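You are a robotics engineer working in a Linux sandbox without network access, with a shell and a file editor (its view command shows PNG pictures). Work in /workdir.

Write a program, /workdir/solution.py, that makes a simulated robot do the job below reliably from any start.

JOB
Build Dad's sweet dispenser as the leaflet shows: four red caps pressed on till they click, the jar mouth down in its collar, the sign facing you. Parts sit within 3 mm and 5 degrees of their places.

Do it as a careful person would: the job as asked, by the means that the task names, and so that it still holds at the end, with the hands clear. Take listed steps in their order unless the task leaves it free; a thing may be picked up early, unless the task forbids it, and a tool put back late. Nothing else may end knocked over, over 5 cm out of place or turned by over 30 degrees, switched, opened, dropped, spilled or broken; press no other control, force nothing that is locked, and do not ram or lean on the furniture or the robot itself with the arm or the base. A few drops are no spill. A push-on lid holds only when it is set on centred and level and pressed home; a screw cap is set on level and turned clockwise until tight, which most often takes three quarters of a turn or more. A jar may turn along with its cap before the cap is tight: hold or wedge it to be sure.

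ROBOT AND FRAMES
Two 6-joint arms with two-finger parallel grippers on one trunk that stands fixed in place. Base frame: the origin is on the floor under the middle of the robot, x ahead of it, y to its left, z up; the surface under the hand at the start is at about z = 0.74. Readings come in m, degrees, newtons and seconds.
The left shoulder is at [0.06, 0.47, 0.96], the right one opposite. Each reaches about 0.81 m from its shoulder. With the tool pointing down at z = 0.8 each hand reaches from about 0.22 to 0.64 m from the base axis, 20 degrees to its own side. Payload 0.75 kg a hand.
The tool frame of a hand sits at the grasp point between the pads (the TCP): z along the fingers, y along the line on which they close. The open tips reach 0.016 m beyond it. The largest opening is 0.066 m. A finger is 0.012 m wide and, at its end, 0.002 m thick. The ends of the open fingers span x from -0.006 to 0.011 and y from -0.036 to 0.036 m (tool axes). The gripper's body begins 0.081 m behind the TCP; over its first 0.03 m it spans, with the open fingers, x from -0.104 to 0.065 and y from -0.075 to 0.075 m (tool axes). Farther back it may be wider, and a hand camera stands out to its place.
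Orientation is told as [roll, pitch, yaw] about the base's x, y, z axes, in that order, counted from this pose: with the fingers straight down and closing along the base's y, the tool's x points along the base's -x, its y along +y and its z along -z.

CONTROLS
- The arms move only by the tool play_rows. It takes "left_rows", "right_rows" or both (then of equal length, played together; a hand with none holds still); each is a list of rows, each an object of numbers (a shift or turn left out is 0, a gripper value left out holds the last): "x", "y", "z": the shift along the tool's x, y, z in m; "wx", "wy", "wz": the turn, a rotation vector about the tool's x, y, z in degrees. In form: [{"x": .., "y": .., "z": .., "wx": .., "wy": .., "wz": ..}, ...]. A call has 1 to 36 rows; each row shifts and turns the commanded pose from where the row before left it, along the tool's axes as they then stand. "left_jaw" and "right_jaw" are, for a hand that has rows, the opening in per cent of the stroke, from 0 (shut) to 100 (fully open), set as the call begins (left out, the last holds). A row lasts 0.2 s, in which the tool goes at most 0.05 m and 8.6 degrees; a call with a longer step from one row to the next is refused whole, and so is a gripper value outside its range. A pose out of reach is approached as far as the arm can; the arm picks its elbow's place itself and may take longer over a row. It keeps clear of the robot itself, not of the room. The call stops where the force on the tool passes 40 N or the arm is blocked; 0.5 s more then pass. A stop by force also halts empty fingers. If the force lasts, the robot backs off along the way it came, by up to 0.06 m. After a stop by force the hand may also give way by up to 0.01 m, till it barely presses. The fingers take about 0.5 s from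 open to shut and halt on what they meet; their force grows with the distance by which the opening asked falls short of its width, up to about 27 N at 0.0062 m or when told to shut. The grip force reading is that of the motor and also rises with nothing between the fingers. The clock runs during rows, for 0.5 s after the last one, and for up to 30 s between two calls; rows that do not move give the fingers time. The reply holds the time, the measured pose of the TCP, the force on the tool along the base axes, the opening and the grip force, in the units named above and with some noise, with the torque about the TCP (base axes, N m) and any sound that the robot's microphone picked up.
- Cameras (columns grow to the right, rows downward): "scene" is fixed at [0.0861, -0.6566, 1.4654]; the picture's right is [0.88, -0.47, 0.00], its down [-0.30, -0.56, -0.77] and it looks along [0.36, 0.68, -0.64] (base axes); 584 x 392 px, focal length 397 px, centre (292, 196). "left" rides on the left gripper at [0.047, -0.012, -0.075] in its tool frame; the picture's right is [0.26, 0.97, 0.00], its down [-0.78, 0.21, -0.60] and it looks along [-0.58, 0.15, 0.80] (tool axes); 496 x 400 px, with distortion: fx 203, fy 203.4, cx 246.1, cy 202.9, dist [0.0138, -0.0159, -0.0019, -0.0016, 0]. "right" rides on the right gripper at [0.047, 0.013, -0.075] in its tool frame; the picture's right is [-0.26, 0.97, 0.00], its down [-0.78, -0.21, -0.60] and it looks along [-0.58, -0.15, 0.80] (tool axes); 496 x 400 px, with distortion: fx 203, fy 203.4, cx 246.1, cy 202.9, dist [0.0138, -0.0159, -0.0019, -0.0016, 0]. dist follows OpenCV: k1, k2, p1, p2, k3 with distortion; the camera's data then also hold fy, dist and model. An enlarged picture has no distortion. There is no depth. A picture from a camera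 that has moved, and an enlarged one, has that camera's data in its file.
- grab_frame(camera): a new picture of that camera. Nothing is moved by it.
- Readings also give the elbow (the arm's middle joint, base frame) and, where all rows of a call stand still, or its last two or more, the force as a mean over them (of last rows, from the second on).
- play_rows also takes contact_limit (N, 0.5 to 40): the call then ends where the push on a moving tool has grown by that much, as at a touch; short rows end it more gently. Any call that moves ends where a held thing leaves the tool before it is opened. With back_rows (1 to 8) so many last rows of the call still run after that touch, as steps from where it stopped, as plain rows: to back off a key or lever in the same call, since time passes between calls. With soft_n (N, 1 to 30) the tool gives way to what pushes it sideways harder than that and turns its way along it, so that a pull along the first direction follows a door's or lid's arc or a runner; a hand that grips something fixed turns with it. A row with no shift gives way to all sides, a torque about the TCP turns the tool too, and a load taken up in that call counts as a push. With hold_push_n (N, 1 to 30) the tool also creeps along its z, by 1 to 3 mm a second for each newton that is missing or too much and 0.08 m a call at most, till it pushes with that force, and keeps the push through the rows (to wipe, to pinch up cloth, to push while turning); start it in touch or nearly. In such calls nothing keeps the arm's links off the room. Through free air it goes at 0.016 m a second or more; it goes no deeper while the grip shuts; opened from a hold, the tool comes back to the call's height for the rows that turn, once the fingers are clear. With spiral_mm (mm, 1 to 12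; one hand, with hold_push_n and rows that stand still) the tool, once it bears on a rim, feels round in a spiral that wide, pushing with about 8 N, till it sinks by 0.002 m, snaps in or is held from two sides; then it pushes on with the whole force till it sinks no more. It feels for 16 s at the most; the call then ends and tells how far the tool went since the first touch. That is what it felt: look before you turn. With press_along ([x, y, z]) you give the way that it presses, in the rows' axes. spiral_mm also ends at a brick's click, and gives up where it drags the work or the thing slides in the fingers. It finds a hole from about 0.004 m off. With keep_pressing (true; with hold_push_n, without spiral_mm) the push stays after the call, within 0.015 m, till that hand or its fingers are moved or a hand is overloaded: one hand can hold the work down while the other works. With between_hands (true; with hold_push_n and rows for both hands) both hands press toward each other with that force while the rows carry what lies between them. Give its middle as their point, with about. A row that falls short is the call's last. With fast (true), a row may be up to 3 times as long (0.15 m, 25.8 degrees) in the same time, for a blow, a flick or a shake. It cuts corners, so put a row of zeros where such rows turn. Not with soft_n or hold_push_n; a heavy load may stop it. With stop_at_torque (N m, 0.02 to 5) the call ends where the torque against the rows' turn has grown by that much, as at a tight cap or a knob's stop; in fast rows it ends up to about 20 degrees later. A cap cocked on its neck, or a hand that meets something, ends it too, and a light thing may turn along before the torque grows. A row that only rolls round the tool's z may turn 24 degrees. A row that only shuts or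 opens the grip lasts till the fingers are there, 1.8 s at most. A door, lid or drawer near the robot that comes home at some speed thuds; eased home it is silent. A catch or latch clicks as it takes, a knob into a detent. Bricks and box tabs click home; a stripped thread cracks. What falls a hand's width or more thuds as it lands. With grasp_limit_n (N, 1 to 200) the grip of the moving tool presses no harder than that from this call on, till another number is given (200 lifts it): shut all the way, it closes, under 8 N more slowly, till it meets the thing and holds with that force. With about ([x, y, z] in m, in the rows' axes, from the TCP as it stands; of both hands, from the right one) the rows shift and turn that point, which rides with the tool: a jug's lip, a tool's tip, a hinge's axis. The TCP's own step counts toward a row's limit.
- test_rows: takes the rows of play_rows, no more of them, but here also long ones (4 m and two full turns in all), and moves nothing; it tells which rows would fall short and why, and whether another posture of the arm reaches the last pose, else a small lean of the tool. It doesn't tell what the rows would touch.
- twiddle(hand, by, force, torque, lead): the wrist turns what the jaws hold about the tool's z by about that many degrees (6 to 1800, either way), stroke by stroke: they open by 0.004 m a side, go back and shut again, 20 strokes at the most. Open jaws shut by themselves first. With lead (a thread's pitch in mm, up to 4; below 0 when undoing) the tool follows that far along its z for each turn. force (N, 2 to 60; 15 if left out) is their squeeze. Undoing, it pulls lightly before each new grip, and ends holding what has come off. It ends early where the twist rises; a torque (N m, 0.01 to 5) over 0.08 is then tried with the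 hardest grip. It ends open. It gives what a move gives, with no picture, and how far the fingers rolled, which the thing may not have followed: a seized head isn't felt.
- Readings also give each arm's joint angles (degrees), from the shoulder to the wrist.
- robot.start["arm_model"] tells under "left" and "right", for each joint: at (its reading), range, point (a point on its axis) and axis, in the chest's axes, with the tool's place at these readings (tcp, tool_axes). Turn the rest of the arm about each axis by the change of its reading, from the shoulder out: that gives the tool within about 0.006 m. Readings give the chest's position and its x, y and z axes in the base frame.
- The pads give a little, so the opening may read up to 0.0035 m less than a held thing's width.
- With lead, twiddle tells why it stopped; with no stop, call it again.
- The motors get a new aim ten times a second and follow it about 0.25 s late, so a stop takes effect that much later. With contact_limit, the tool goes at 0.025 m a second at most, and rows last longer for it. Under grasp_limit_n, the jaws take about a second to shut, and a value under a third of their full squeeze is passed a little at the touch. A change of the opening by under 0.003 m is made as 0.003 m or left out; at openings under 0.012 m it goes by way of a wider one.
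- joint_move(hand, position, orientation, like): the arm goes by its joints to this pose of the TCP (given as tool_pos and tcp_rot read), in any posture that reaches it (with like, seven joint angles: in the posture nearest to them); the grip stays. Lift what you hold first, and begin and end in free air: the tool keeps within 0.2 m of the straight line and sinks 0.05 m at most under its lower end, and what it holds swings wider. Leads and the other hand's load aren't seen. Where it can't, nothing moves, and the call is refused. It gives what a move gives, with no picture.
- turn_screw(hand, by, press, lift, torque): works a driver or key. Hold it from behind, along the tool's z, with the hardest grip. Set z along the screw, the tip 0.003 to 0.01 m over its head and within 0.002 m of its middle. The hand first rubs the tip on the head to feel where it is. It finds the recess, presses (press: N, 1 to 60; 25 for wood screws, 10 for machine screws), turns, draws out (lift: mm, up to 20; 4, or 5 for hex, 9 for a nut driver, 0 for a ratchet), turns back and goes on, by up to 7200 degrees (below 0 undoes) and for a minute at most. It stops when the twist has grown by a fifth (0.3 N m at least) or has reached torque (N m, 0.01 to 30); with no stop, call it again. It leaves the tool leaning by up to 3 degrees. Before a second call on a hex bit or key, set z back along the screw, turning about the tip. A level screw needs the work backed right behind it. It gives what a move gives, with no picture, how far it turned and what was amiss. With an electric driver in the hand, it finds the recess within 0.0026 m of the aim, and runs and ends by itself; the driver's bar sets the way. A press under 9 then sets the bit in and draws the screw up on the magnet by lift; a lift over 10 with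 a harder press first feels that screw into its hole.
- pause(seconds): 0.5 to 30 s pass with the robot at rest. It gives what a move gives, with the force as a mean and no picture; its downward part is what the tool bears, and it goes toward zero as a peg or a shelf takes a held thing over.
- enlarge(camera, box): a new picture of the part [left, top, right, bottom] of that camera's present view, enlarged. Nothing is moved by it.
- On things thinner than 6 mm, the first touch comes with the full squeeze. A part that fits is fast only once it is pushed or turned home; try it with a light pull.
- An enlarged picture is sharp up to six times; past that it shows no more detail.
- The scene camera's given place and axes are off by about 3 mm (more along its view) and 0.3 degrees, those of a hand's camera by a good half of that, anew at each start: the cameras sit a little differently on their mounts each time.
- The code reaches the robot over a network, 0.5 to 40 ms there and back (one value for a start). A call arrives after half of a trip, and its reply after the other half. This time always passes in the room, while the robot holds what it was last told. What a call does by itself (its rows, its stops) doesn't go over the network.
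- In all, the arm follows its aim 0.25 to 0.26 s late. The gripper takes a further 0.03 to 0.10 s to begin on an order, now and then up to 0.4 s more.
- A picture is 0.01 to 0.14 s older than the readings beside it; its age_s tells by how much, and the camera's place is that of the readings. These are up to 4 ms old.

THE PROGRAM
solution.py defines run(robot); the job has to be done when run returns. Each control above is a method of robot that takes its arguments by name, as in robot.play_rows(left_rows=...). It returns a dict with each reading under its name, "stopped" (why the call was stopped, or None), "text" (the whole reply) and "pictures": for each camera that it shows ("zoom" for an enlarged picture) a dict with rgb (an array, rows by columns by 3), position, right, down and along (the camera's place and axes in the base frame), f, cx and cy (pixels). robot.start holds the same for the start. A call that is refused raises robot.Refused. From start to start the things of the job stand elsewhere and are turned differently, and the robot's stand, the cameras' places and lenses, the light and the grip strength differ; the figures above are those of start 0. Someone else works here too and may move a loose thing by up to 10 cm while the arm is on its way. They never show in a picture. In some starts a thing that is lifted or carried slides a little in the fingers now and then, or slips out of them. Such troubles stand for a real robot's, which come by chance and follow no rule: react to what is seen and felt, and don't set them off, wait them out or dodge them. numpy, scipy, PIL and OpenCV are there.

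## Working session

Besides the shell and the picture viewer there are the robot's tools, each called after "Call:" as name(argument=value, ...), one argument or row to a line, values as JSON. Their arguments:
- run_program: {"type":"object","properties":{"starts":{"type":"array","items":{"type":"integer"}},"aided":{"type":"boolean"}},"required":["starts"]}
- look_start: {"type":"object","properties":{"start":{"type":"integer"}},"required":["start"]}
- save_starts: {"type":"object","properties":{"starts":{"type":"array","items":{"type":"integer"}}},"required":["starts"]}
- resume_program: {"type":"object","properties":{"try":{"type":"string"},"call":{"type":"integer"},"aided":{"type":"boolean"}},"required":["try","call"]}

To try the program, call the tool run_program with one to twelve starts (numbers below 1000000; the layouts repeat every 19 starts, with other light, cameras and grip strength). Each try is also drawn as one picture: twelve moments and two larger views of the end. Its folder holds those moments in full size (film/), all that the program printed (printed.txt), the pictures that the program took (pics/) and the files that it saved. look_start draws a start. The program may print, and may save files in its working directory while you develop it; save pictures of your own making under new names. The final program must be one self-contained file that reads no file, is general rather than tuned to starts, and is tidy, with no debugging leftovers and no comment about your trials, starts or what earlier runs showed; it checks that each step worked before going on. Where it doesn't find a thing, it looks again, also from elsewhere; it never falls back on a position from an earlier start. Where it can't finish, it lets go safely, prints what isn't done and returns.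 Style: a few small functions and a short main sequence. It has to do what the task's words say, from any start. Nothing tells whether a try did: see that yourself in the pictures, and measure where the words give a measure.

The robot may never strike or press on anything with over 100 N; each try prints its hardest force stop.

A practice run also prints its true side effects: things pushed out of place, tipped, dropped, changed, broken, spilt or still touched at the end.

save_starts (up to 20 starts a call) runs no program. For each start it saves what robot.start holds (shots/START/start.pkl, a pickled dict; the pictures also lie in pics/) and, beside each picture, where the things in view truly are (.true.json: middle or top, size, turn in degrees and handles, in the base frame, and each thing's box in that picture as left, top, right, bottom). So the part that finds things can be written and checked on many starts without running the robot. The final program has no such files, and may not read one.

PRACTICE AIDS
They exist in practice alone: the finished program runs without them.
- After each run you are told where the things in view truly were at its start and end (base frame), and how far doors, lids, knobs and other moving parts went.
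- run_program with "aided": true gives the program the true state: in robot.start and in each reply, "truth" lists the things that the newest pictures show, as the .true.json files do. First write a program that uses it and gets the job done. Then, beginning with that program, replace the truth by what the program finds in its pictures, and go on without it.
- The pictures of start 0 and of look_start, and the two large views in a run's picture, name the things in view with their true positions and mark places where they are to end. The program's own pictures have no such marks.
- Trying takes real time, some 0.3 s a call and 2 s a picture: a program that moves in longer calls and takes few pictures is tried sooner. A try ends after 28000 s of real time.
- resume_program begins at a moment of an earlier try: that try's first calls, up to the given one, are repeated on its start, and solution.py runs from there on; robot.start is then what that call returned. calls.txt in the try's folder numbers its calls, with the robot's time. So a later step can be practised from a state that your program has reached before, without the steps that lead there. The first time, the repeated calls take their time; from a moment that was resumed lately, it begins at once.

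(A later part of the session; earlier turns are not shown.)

View /tmp/m.png

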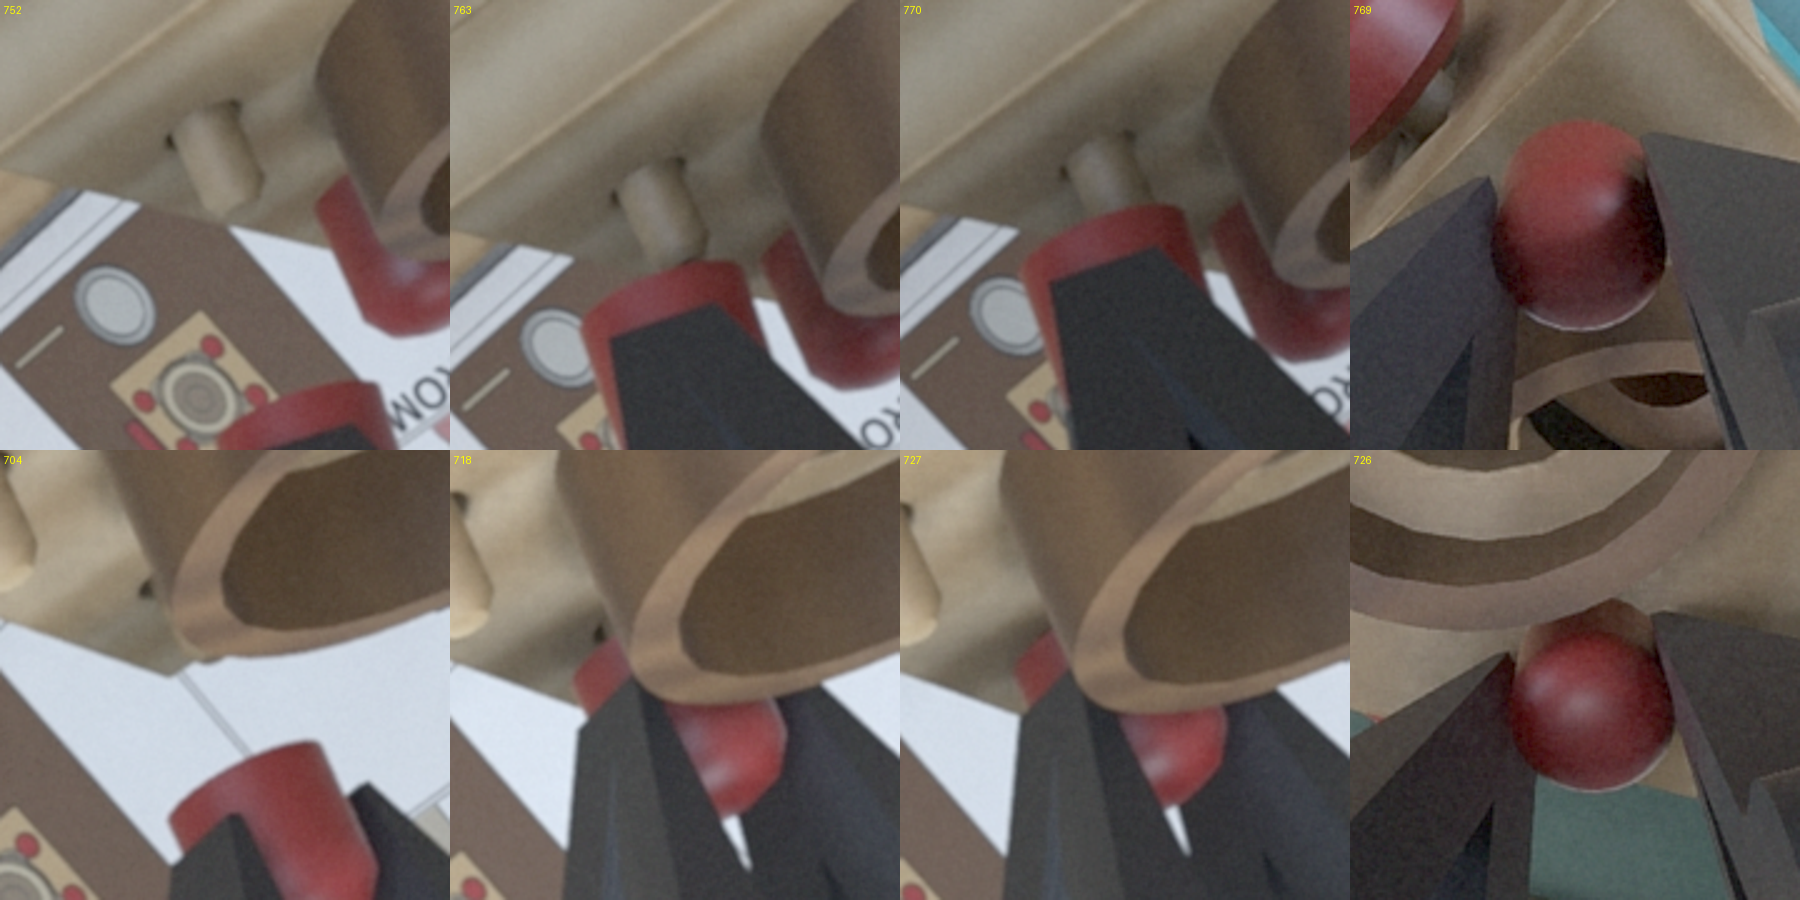

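```bash
cd /workdir && wc -l src/*.py && cat src/p7_job.py
```

```text
  222 src/p1_geo.py
  129 src/p2_kit.py
  282 src/p3_arm.py
  180 src/p4_see.py
  389 src/p5_plan.py
  189 src/p6_grip.py
  421 src/p7_job.py
   73 src/p8_main.py
 1885 total

# ------------------------------------------------------------------------------------ handling

ASKEW = (3, 3, 3, 0.5, 0.5, 0.5)
SETTLED = (1.5, 1.5, 2, 2, 2, 2)
HOME = 2.5


def note(*words):
    pass


def draw_back(arm, distance):
    arm.slide(backed(arm.pose, distance), 25)


def reach_in(arm, tool, away):
    """Go down the tool's axis to a pose, correcting on the way; draws back if something is in the way."""
    for distance, allowed in ((max(away / 2, 16), 12), (7, 11), (0, 9), (0, 7), (0, 4.5)):
        if norm(six(inv(backed(tool, distance)) @ arm.pose)[:3]) > (1.3 if allowed > 5 else 3):
            arm.slide(backed(tool, distance), free=False)
            if (arm.pose - arm.bound_for)[2, 3] > allowed:
                draw_back(arm, away - distance + 10)
                raise Stuck("something is in the way of the %s hand" % arm.name)
            arm.learn()


def grasp(bench, arm, thing, grip, gap):
    """Look at a thing from close by, and close the fingers on it."""
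    planned, tool = thing.pose, thing.pose @ grip.tool
    away = stand_off(thing, planned, tool)
    park(bench, arm.other)
    if arm.gap < FULL_GAP - 3:
        arm.jaw(FULL_GAP)
    go_to(bench, arm, backed(tool, away))
    if not look_again(bench, arm, thing):
        raise Stuck("the %s is not where it was" % thing.name, thing)
    if norm(thing.corners - apply(planned, thing.shape.corners)).max() > 9:
        raise Stuck("the %s does not stand as planned" % thing.name)
    if gap < FULL_GAP:
        arm.jaw(gap)
    reach_in(arm, thing.pose @ grip.tool, away)
    note("grasp", thing.name, six(inv(thing.pose @ grip.tool) @ arm.pose))
    arm.jaw(0)
    note(" gap", arm.gap, grip.width, (arm.pose - arm.bound_for)[:3, 3])
    if not grip.width - PAD_GIVE < arm.gap < grip.width + 3:
        arm.jaw(gap)
        draw_back(arm, away)
        raise Stuck("the fingers missed the %s" % thing.name)


def lifted_share(bench, arm, start):
    """Look what share of the hand's lift the held part has gone along from where it stood, and allow for that."""
    part, holds, results = arm.load, (start @ inv(arm.load.local), arm.hold.pose), []
    view = arm.picture(np.vstack([part.corners, apply(start, part.shape.corners)]), 1.25)
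    for share in np.linspace(1, 0, 8):
        arm.hold.put(between(*holds, share), arm)
        if results and (results[0][0] > 0.75 or part.corners[:, 2].max() < apply(arm.pose, TIP)[2]):
            break
        results.append((fit([view], [part], in_hand(arm), bench.known()) - 0.15 * (share < 1), share))
    score, share = max(results)
    note(" lifted", part.name, np.array([r[0] for r in results]) * 10, share)
    share = share if score > 0.45 else 1
    arm.hold.put(between(*holds, share), arm)
    return share


def pick(bench, arm, part, grip):
    """Take a part and lift it out of where it stands; if it stays behind, let go of it again."""
    part.grips_tried.append(grip.tool)
    grasp(bench, arm, part, grip, min(FULL_GAP, grip.width + 16))
    start, parent = part.pose, part.parent
    along_pads = six(pose(-PAD) @ inv(arm.pose) @ part.pose @ grip.tool @ pose(PAD)) * [1, 0, 1, 0, 1, 0]
    arm.hold.local, part.local, part.parent = pose(PAD) @ from_six(along_pads), pose(-PAD) @ inv(grip.tool), arm.hold
    arm.load, arm.grip, arm.sounds, arm.goal = part, grip, [], arm.told_joints
    arm.slide(raised(arm.pose, 35), 8)
    if lifted_share(bench, arm, start) < 0.2:
        release(bench, arm, start, parent)
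        raise Stuck("the %s has not come up with the hand" % part.name)


def post_watcher(bench, arm, seat):
    """Bring the other hand to a new place from which it sees the held part go into a seat, across the pads if it can."""
    part, watcher, tool = arm.load, arm.other, seat.handover @ inv(arm.carried)
    points = apply(raised(seat.pose, seat.depth + 4), part.shape.points[part.shape.points[:, 2].argsort()[::3]])
    foot, weights = points[:len(points) // 4].mean(0), np.linspace(1, 0.2, len(points))
    ways = (tool, backed(tool, 90), raised(tool, seat.depth - seat.glide + HOVER), arm.pose)
    busy = bench.standing() + [shape for T in ways for shape in arm.body(arm.solve(T), FULL_GAP)]
    covers = [(t.shape, t.pose) for t in bench.known() if not t.kind.clear and t is not part] + arm.body(arm.solve(ways[2]), arm.gap)
    options, own_sight = [], foot - (tool @ arm.eye)[:3, 3]
    for distance, lean, sideways in itertools.product((240, 300, 380), (25, 40, 55), span(45, 15)):
        T = lookout(watcher, foot, distance, lean, sideways, 0)
        if watcher.room(T) > 5:
            eye = (T @ watcher.eye)[:3, 3]
            hidden = np.any([shape.hides(apply(inv(P), eye), apply(inv(P), points)) for shape, P in covers], axis=0)
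            crossing = (np.sin(np.radians(angle(foot - eye, own_sight))) + abs(unit(foot - eye) @ tool[:3, 1])) / 2
            stale = watcher.watching and angle(foot - eye, foot - (watcher.pose @ watcher.eye)[:3, 3]) < 30
            options.append((np.average(hidden, weights=weights) - crossing + distance / 1000 + stale, T))
    for _, T in sorted(options, key=lambda option: option[0]):
        if clearance(watcher.body(watcher.solve(T), watcher.gap), busy) >= 30:
            travel(bench, watcher, T)
            watcher.watching = True
            return


def look_at_seat(bench, arm, part, seat):
    """Pictures of a part and its seat from this hand and from its watcher, aligned with what bears the seat."""
    around = apply(seat.pose, part.shape.corners + 15 * np.sign(part.shape.corners) * [1, 1, 0])
    own, *others = [hand.picture(np.vstack([part.corners, around]), 1.25) for hand in (arm, arm.other) if hand is arm or hand.watching]
    seen = align(bench, own, seat.parent, seat.parent, AT_REST)
    others = [view for view in others if align(bench, view, seat.parent, view, ASKEW)]
    if not seen and not others:
        raise Stuck("the %s is not where it was" % seat.parent.name, seat.parent)
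    return [own] + others


def in_hand(arm):
    """How freely a held part may have moved: along the pads rather than across them, and a sheet most of all."""
    return {arm.hold: (3, 0.5, 3, 0.15, 3, 0.15) if arm.load.kind in SHEETS else (3, 1, 3, 1, 3, 1)}


def find_in_hand(bench, arm, views):
    """Fit the held part; where it has slid or turned between the pads, search for it there."""
    part, before = arm.load, arm.hold.local
    results = [(fit(views, [part], in_hand(arm), bench.known()), arm.hold.local)]
    if results[0][0] < 0.8:
        turns = [arm.pose @ before @ pose(turn=Y * turn) @ part.local for turn in span(24, 3)]
        shifts = grid(13, 1.3)[:, [0, 2, 1]] @ arm.pose[:3, :3].T
        for T in [T for view in views for T in rank_poses(view, part, turns, shifts, spread_for(view, part.middle, 1.3), 3)]:
            arm.hold.put(T @ inv(part.local), arm)
            results.append((fit(views, [part], in_hand(arm), bench.known()) - 0.08, arm.hold.local))
    score, arm.hold.local = max(results, key=lambda result: result[0])
    note("  in hand", np.array([r[0] for r in results]) * 10, six(inv(before) @ arm.hold.local))
    if score < 0.35:
        arm.hold.local = before
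        raise Stuck("the %s is not seen in the hand" % part.name)


def rise(part, seat):
    """How far the highest corner of a part is over its place in a seat."""
    return (part.corners - apply(seat.pose, part.shape.corners))[:, 2].max()


def watch(bench, arm, seat):
    """Refine the poses of the held part and of its seat from pictures; gives the part's rise."""
    part = arm.load
    before = arm.hold.local  # note
    views = look_at_seat(bench, arm, part, seat)
    find_in_hand(bench, arm, views)
    hosts = [t for t in bench.riding(seat.parent) if t.kind is seat.host]
    loose = {**in_hand(arm), seat.parent: NEARLY, **{view: NEARLY[:5] + (0.3,) for view in views[1:]}}
    fit(views, [part] + hosts, loose, bench.known())
    note(" watch", len(views), agreement([Edges(v, part, bench.known()) for v in views]) * 10, six(inv(before) @ arm.hold.local), "at", six(inv(seat.pose) @ part.pose), "rise", rise(part, seat))
    return rise(part, seat)


def lower(arm, target, height, free=True):
    """Bring the held part to a height over a pose."""
    arm.slide(raised(target, height) @ inv(arm.carried), 8, free)
    note("  lower %.1f" % height, six(inv(target) @ arm.load.pose))


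def sweeps(arm, wide):
    """A pattern of shifts, one a row: fast along the line on which the fingers close, and slowly across it."""
    rows = int(6 * np.ceil(1.4 * wide)) or 2
    k, closing = np.arange(1, rows + 1), unit(arm.pose[:2, 1])
    return wide * (np.outer(np.sin(k * np.pi / 3), closing) + np.outer(0.7 * np.sin(2 * np.pi * k / rows), closing[::-1] * [-1, 1]))


def let_down(arm, target, rim, end, widest=3.0):
    """Let the held part down to a height over a pose, keeping it in line, and most slowly at the rim of its seat.

    Where it stalls it is pressed lightly and swept about, ever wider, till it sinks or that is given up.
    """
    part, aimed, slack = arm.load, np.inf, 11.0
    for _ in range(40):
        miss = np.r_[(target - part.pose)[:3, 3], six(target @ inv(part.pose))[3:]]
        height, inside = -miss[2], -miss[2] < rim - 3
        taken_up = np.clip(height - aimed, 0, slack) if height > rim + 1.5 else 0
        aimed, slack = min(aimed + taken_up, height), slack - taken_up
        pressed = height - aimed
        note("  creep %.1f" % aimed, six(inv(target) @ part.pose))
        if height < end or arm.clicked or pressed > (10 if inside and height > HOME else 4):
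            return
        drop = np.clip(max((aimed - rim - 1) / 2, min(rim - height - 1, (aimed - end) / 2, 6 - pressed)), 0.8, 5)
        wide = min((pressed + 0.5) / (1 + inside), widest) if pressed > 0.7 and height > HOME else 0
        step = np.r_[0.7 * miss[:2], -drop, np.clip(0.5 * miss[3:5], -0.3, 0.3), 0.7 * miss[5]]
        arm.creep(apply(part.pose, Z * part.shape.corners[:, 2].min()), step, sweeps(arm, wide), inside and height > 8)
        aimed -= drop


def press_till_click(arm, point, most):
    """Push a point of the tool straight down, harder and harder, till a cap clicks or the tool slips past it."""
    aim = start = arm.pose
    try:
        for force in range(4, most, 3):
            if arm.clicked or (start - arm.pose)[2, 3] > 8:
                break
            arm.press(aim, apply(arm.pose, point), -force * Z)
            aim = pose(0.5 * (start - arm.pose)[:3, 3] * [1, 1, 0]) @ aim
            note("  press", force, (arm.pose - start)[:3, 3], arm.reply[arm.name + "_contact_force"])
    except Stuck as trouble:
        print(trouble)
    arm.relax()


def tamp(bench, arm, cap, seat):
    """Press a cap home with the shut fingertips, where it was too tight for the grip on its sides."""
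    for _ in range(3):
        inspect(bench, arm, cap, seat)
        tip = TIP + X * np.clip(-25 * arm.pose[2, 0], -4, 4)
        tool = pose(apply(cap.pose, 16 * Z) - apply(arm.pose, tip)) @ arm.pose
        arm.jaw(0)
        for height in (16, 9, 5, 3):
            arm.slide(raised(tool, height), 8)
        arm.slide(raised(tool, -1), 8, False)
        press_till_click(arm, tip, 36)
        arm.slide(raised(arm.pose, 25))
        arm.jaw(FULL_GAP)
        if arm.clicked:
            return
    if not arm.sounds:
        cap.put(cap.pose)
        raise Stuck("the %s does not click" % cap.name)


def lowest(bench, arm, seat):
    """The least height over a seat to which the hand can bring its part without meeting anything."""
    for height in np.arange(1, 9 if arm.load.kind is DISH else 4) + seat.glide:
        tool = raised(seat.pose, height) @ inv(arm.carried)
        if arm.room(tool) > 0 and clearance(arm.body(arm.solve(tool), arm.gap), bench.standing()) > 0:
            return height


def insert(bench, arm, seat):
    """Line the held part up over a seat and let it in.

    Where it stays on the rim it is lifted and tried again, a little further to the side to which it has tipped.
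    """
    part, rim, aside = arm.load, seat.depth, np.zeros(3)
    travel(bench, arm, way_out(bench, arm, raised(seat.pose, rim + HOVER) @ inv(arm.carried)))
    for attempt in range(6):
        if attempt % 2 == 0:
            post_watcher(bench, arm, seat)
            watch(bench, arm, seat)
        lower(arm, seat.pose, rim + 12, attempt == 0)
        watch(bench, arm, seat)
        end = lowest(bench, arm, seat)
        note("  lowest", end)
        if end is None:
            break
        let_down(arm, pose(aside) @ seat.pose, rim, max(rim - 3.5, end), 2.5 + attempt / 2)
        if arm.clicked or watch(bench, arm, seat) < max(rim - 1, end + 3):
            let_down(arm, seat.pose, rim, end)
            if arm.clicked or watch(bench, arm, seat) < end + 3 + 0.3 * seat.glide:
                return
        if angle(part.pose[:3, 2], Z) > 2.5:
            aside = 0.7 * aside + 0.8 * unit(part.pose[:3, 2] * [1, 1, 0])
        arm.relax()
        arm.slide(raised(arm.pose, max(rim + 3 - rise(part, seat), 4)), 8, False)
    lower(arm, seat.pose, rim + HOVER, False)
    raise Stuck("the %s does not go in" % part.name)


def set_down(bench, arm, target):
    """Put the held part down on a free spot and let go."""
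    part = arm.load
    go_to(bench, arm, raised(target, HOVER) @ inv(arm.carried))
    find_in_hand(bench, arm, [arm.picture(part.corners, 1.4)])
    lower(arm, target, 12)
    let_down(arm, target, 0, -4, 0)
    release(bench, arm, bench.upright(part))


def release(bench, arm, T, parent=None):
    """Let go of the part, which comes to rest at T, opening as wide as there is room for, and draw back."""
    part, gaps = arm.load, np.minimum(arm.grip.width + np.array([23, 17, 12, 7.5]), FULL_GAP)
    arm.relax()
    arm.jaw(next((gap for gap in gaps if clearance(fingers(raised(arm.pose, 4), gap), bench.standing()) > 2.5), gaps[-1]))
    part.put(T, parent)
    arm.load, arm.goal = None, arm.told_joints
    draw_back(arm, stand_off(part, T, arm.pose))
    arm.jaw(FULL_GAP)


def inspect(bench, arm, part, seat):
    """Look whether a part that was let go of sits right down in its seat; if not, it counts as loose again."""
    part.put(seat.pose)
    views, results = look_at_seat(bench, arm, part, seat), []
    for height in np.arange(0, seat.depth + 6, 3.0):
        part.put(raised(seat.pose, height))
        results.append((fit(views, [part], {part: SETTLED}, bench.known()) - 0.08 * (height > 0), part.pose))
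        if results[0][0] > 0.8:
            break
    score, T = max(results, key=lambda result: result[0])
    off = six(inv(seat.pose) @ T)
    note("inspect", part.name, np.array([r[0] for r in results]) * 10, off)
    part.put(T)
    if score < 0.5 - 0.15 * part.kind.clear:
        raise Stuck("the %s is not in its place" % part.name, part)
    if norm(off[:3]) > 3 or norm(off[3:5]) > 5:
        raise Stuck("the %s does not sit right" % part.name)
    part.put(seat.pose, seat.parent)


def move_part(bench, part, regrip):
    """Take a part to its seat, or to a spot from which another grip takes it there, or else make room for that."""
    bench.level_base()
    move = plan_move(bench, part, regrip) or plan_room(bench, part)
    part, arm, seat = move.part, move.arm, move.seat
    note("plan", part.name, move.arm.name, bool(seat and seat.parent is bench.base), "%.1f" % move.cost, six(move.grip.tool))
    if arm.load is None:
        pick(bench, arm, part, move.grip)
    if seat is None:
        return set_down(bench, arm, move.target)
    try:
        insert(bench, arm, seat)
    except Stuck:
        if arm.holds or norm((part.pose - seat.pose)[:2, 3]) > 8:
            raise
        print("The %s has slipped out over its place." % part.name)
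    if part.kind is CAP and arm.holds:
        press_till_click(arm, arm.carried[:3, 3], 17)
    release(bench, arm, seat.pose, seat.parent)
    if not arm.clicked:
        (tamp if part.kind is CAP else inspect)(bench, arm, part, seat)


def install(bench, part):
    """Move a part till it is in its seat; one that is still in a hand from a failed try is gripped anew."""
    if part.local is None:
        search(bench, part)
    for moves in range(5):
        if part in bench.loose():
            move_part(bench, part, moves == 0)
    if part in bench.loose():
        raise Stuck("the %s does not get to its place" % part.name)


def review(bench):
    """Look the dispenser over from both sides; the parts that do not show in their places count as lost."""
    views, corners = [], np.vstack([t.corners for t in bench.riding(bench.base)])
    for arm, sideways in itertools.product(bench.arms, (0, 35)):
        park(bench, arm.other)
        if go_and_see(bench, arm, bench.base.middle + 70 * Z, 300, 35, sideways * arm.side):
            view = arm.picture(corners)
            views += [view] if align(bench, view, bench.base, view, ASKEW) else []
    for part in bench.parts:
        edges = [Edges(view, part, bench.known()) for view in views]
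        scores = [agreement([e]) for e in edges if e.shown > 0.3]
        note("review", part.name, np.array(scores) * 10, np.array([e.shown for e in edges]) * 10)
        if len(scores) > 1 and max(scores) < 0.35:
            part.local, part.parent = None, None


# ------------------------------------------------------------------------------------ the base


def plan_drag(bench, target):
    """The move that takes the base as far as may be towards a pose. Only the land between the mortises turns it."""
    base = bench.base
    for share in (1, 0.7, 0.4, 0.2):
        end, best = between(base.pose, target, share), Move(np.inf)
        grips = [g for g in all_grips(base) if g.width > 20 or abs(yaw_of(inv(base.pose) @ end)) < 4]
        for arm in bench.arms:
            smooth = [g for g in grips if all(strain(arm, [between(base.pose, end, s) @ g.tool for s in (a, a + 0.34)]) < np.inf
                                              for a in (0, 0.33, 0.66))]
            for grip in smooth:
                grip.rank = 0 if grip.width > 20 else 10
            move = best_move([arm], Station(bench, base, [base.pose], 0, 12), Station(bench, base, [end], 0, 12), smooth, best.cost)
            best = move if move.arm else best
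        if best.arm:
            return best
    raise Stuck("the base is out of reach")


def drag(bench, move):
    """Grip the base and slide it to a pose in short steps; the command runs ahead by as much as the arm trails."""
    arm, base, gap, turns = move.arm, bench.base, move.grip.width + 12, move.grip.width > 20
    grasp(bench, arm, base, move.grip, gap)
    start, command = base.pose, arm.pose
    count = int(max(norm((move.target - start)[:2, 3]) / 20, abs(yaw_of(inv(start) @ move.target)) / 12)) + 1
    for k in range(1, count + 6):
        before, way = arm.pose, between(start, move.target, min(k / count, 1))
        miss, turn = (way - base.pose)[:3, 3] * [1, 1, 0], turns * yaw_of(inv(base.pose) @ way)
        if k > count and norm(miss) < 5 and abs(turn) < 2.5:
            break
        about = base.pose[:3, 3] + (command - arm.pose)[:3, 3]
        command = pose(about + 0.8 * miss, Z * 0.8 * turn) @ pose(-about) @ command
        if norm((command - arm.pose)[:3, 3]) > 100 or arm.room(command) < -6:
            break
        arm.slide(command, 8, False)
        guess = arm.pose @ inv(before) @ base.pose
        base.put(flat(*guess[:2, 3], base.pose[2, 3], yaw_of(guess)))
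        seen = k % 2 or look_again(bench, arm, base, 21)
        note(" drag", seen, six(base.pose), miss, turn, (arm.pose - command)[:3, 3], arm.gap)
        if not seen:
            break
    arm.relax()
    arm.jaw(gap)
    arm.goal = arm.told_joints
    draw_back(arm, 60)
    arm.jaw(FULL_GAP)
    if not look_again(bench, arm, base, 21):
        raise Stuck("the base is not where it was", base)


def bring_base(bench):
    """Slide the base to the front of the mat, where both hands reach it, with its front to the robot."""
    for _ in range(8):
        goal, middle = base_goal(bench)
        (x, y), turn = bench.base.pose[:2, 3], wrap(yaw_of(goal) - yaw_of(bench.base.pose))
        if norm(goal[:2, 3] - (x, y)) < 14 and abs(turn) < 5:
            return
        if abs(turn) > 20:
            centred = abs(y - middle) < 8 and x < goal[0, 3] + 40
            goal = flat(goal[0, 3] + 10, middle, goal[2, 3], yaw_of(bench.base.pose) + centred * np.clip(turn, -100, 100))
        move = plan_drag(bench, goal)
        note("plan drag", move.arm.name, move.cost, move.grip.width, six(move.grip.tool), six(move.target))
        drag(bench, move)
    raise Stuck("the base does not get to its place")
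```

```bash
cd /workdir && cat src/p8_main.py && cat runs/053_start138/printed.txt | head -60
```

```text
# ------------------------------------------------------------------------------------ the job


def free_hands(bench):
    """Take both hands up and away; gives the parts that have fallen from them."""
    fallen = []
    for arm in sorted(bench.arms, key=lambda a: a.pose[2, 3]):
        part = arm.load
        if part and arm.clicked:
            release(bench, arm, bench.seats(part)[0].pose, bench.base)
        elif part and not arm.holds:
            part.put(bench.upright(part))
            arm.load = None
            fallen.append(part)
        arm.relax()
        if arm.load is None and arm.gap < FULL_GAP - 3:
            arm.jaw(arm.gap + 10)
        arm.slide(way_out(bench, arm, arm.pose), 8)
        park(bench, arm)
        if arm.load is None:
            arm.jaw(FULL_GAP)
    return fallen


def persist(bench, step, *parts):
    """Do a step; after a mishap, look where things are now and try again."""
    trouble = None
    for attempt in range(7):
        try:
            if trouble:
                lost = free_hands(bench) + [thing for thing in [trouble.thing] if thing]
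                if attempt == 3 and step is not calibrate:
                    survey(bench)
                for thing in lost:
                    search(bench, thing)
            return step(bench, *parts)
        except Stuck as stuck:
            note("STUCK", stuck)
            print("Mishap:", stuck)
            trouble = stuck
    raise trouble


def let_go(bench):
    """Put back whatever a hand still holds, and clear both hands away."""
    for _ in range(4):
        try:
            free_hands(bench)
            for part in [arm.load for arm in bench.arms if arm.load]:
                move_part(bench, part, True)
            free_hands(bench)
            return
        except Stuck as stuck:
            print("Mishap:", stuck)


def run(robot):
    bench = Bench(robot)
    try:
        for step in (calibrate, survey, bring_base):
            persist(bench, step)
        for _ in range(3):
            for part in bench.parts:
                persist(bench, install, part)
            persist(bench, review)
            if not bench.loose():
                break
    except Stuck as trouble:
        print("Stopped:", trouble)
    let_go(bench)
    print("Not in place: " + ", ".join(part.name for part in bench.loose()) if bench.loose() else "The dispenser is built.")
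Mishap: the cap 4 is not in its place
Mishap: the cap 4 does not go in
Mishap: the cap 4 does not go in
Mishap: the cap 4 does not go in
Mishap: the cap 4 does not go in
Mishap: the cap 4 does not go in
Mishap: the cap 4 does not go in
Stopped: the cap 4 does not go in
Not in place: cap 4, jar, dish, sign
```

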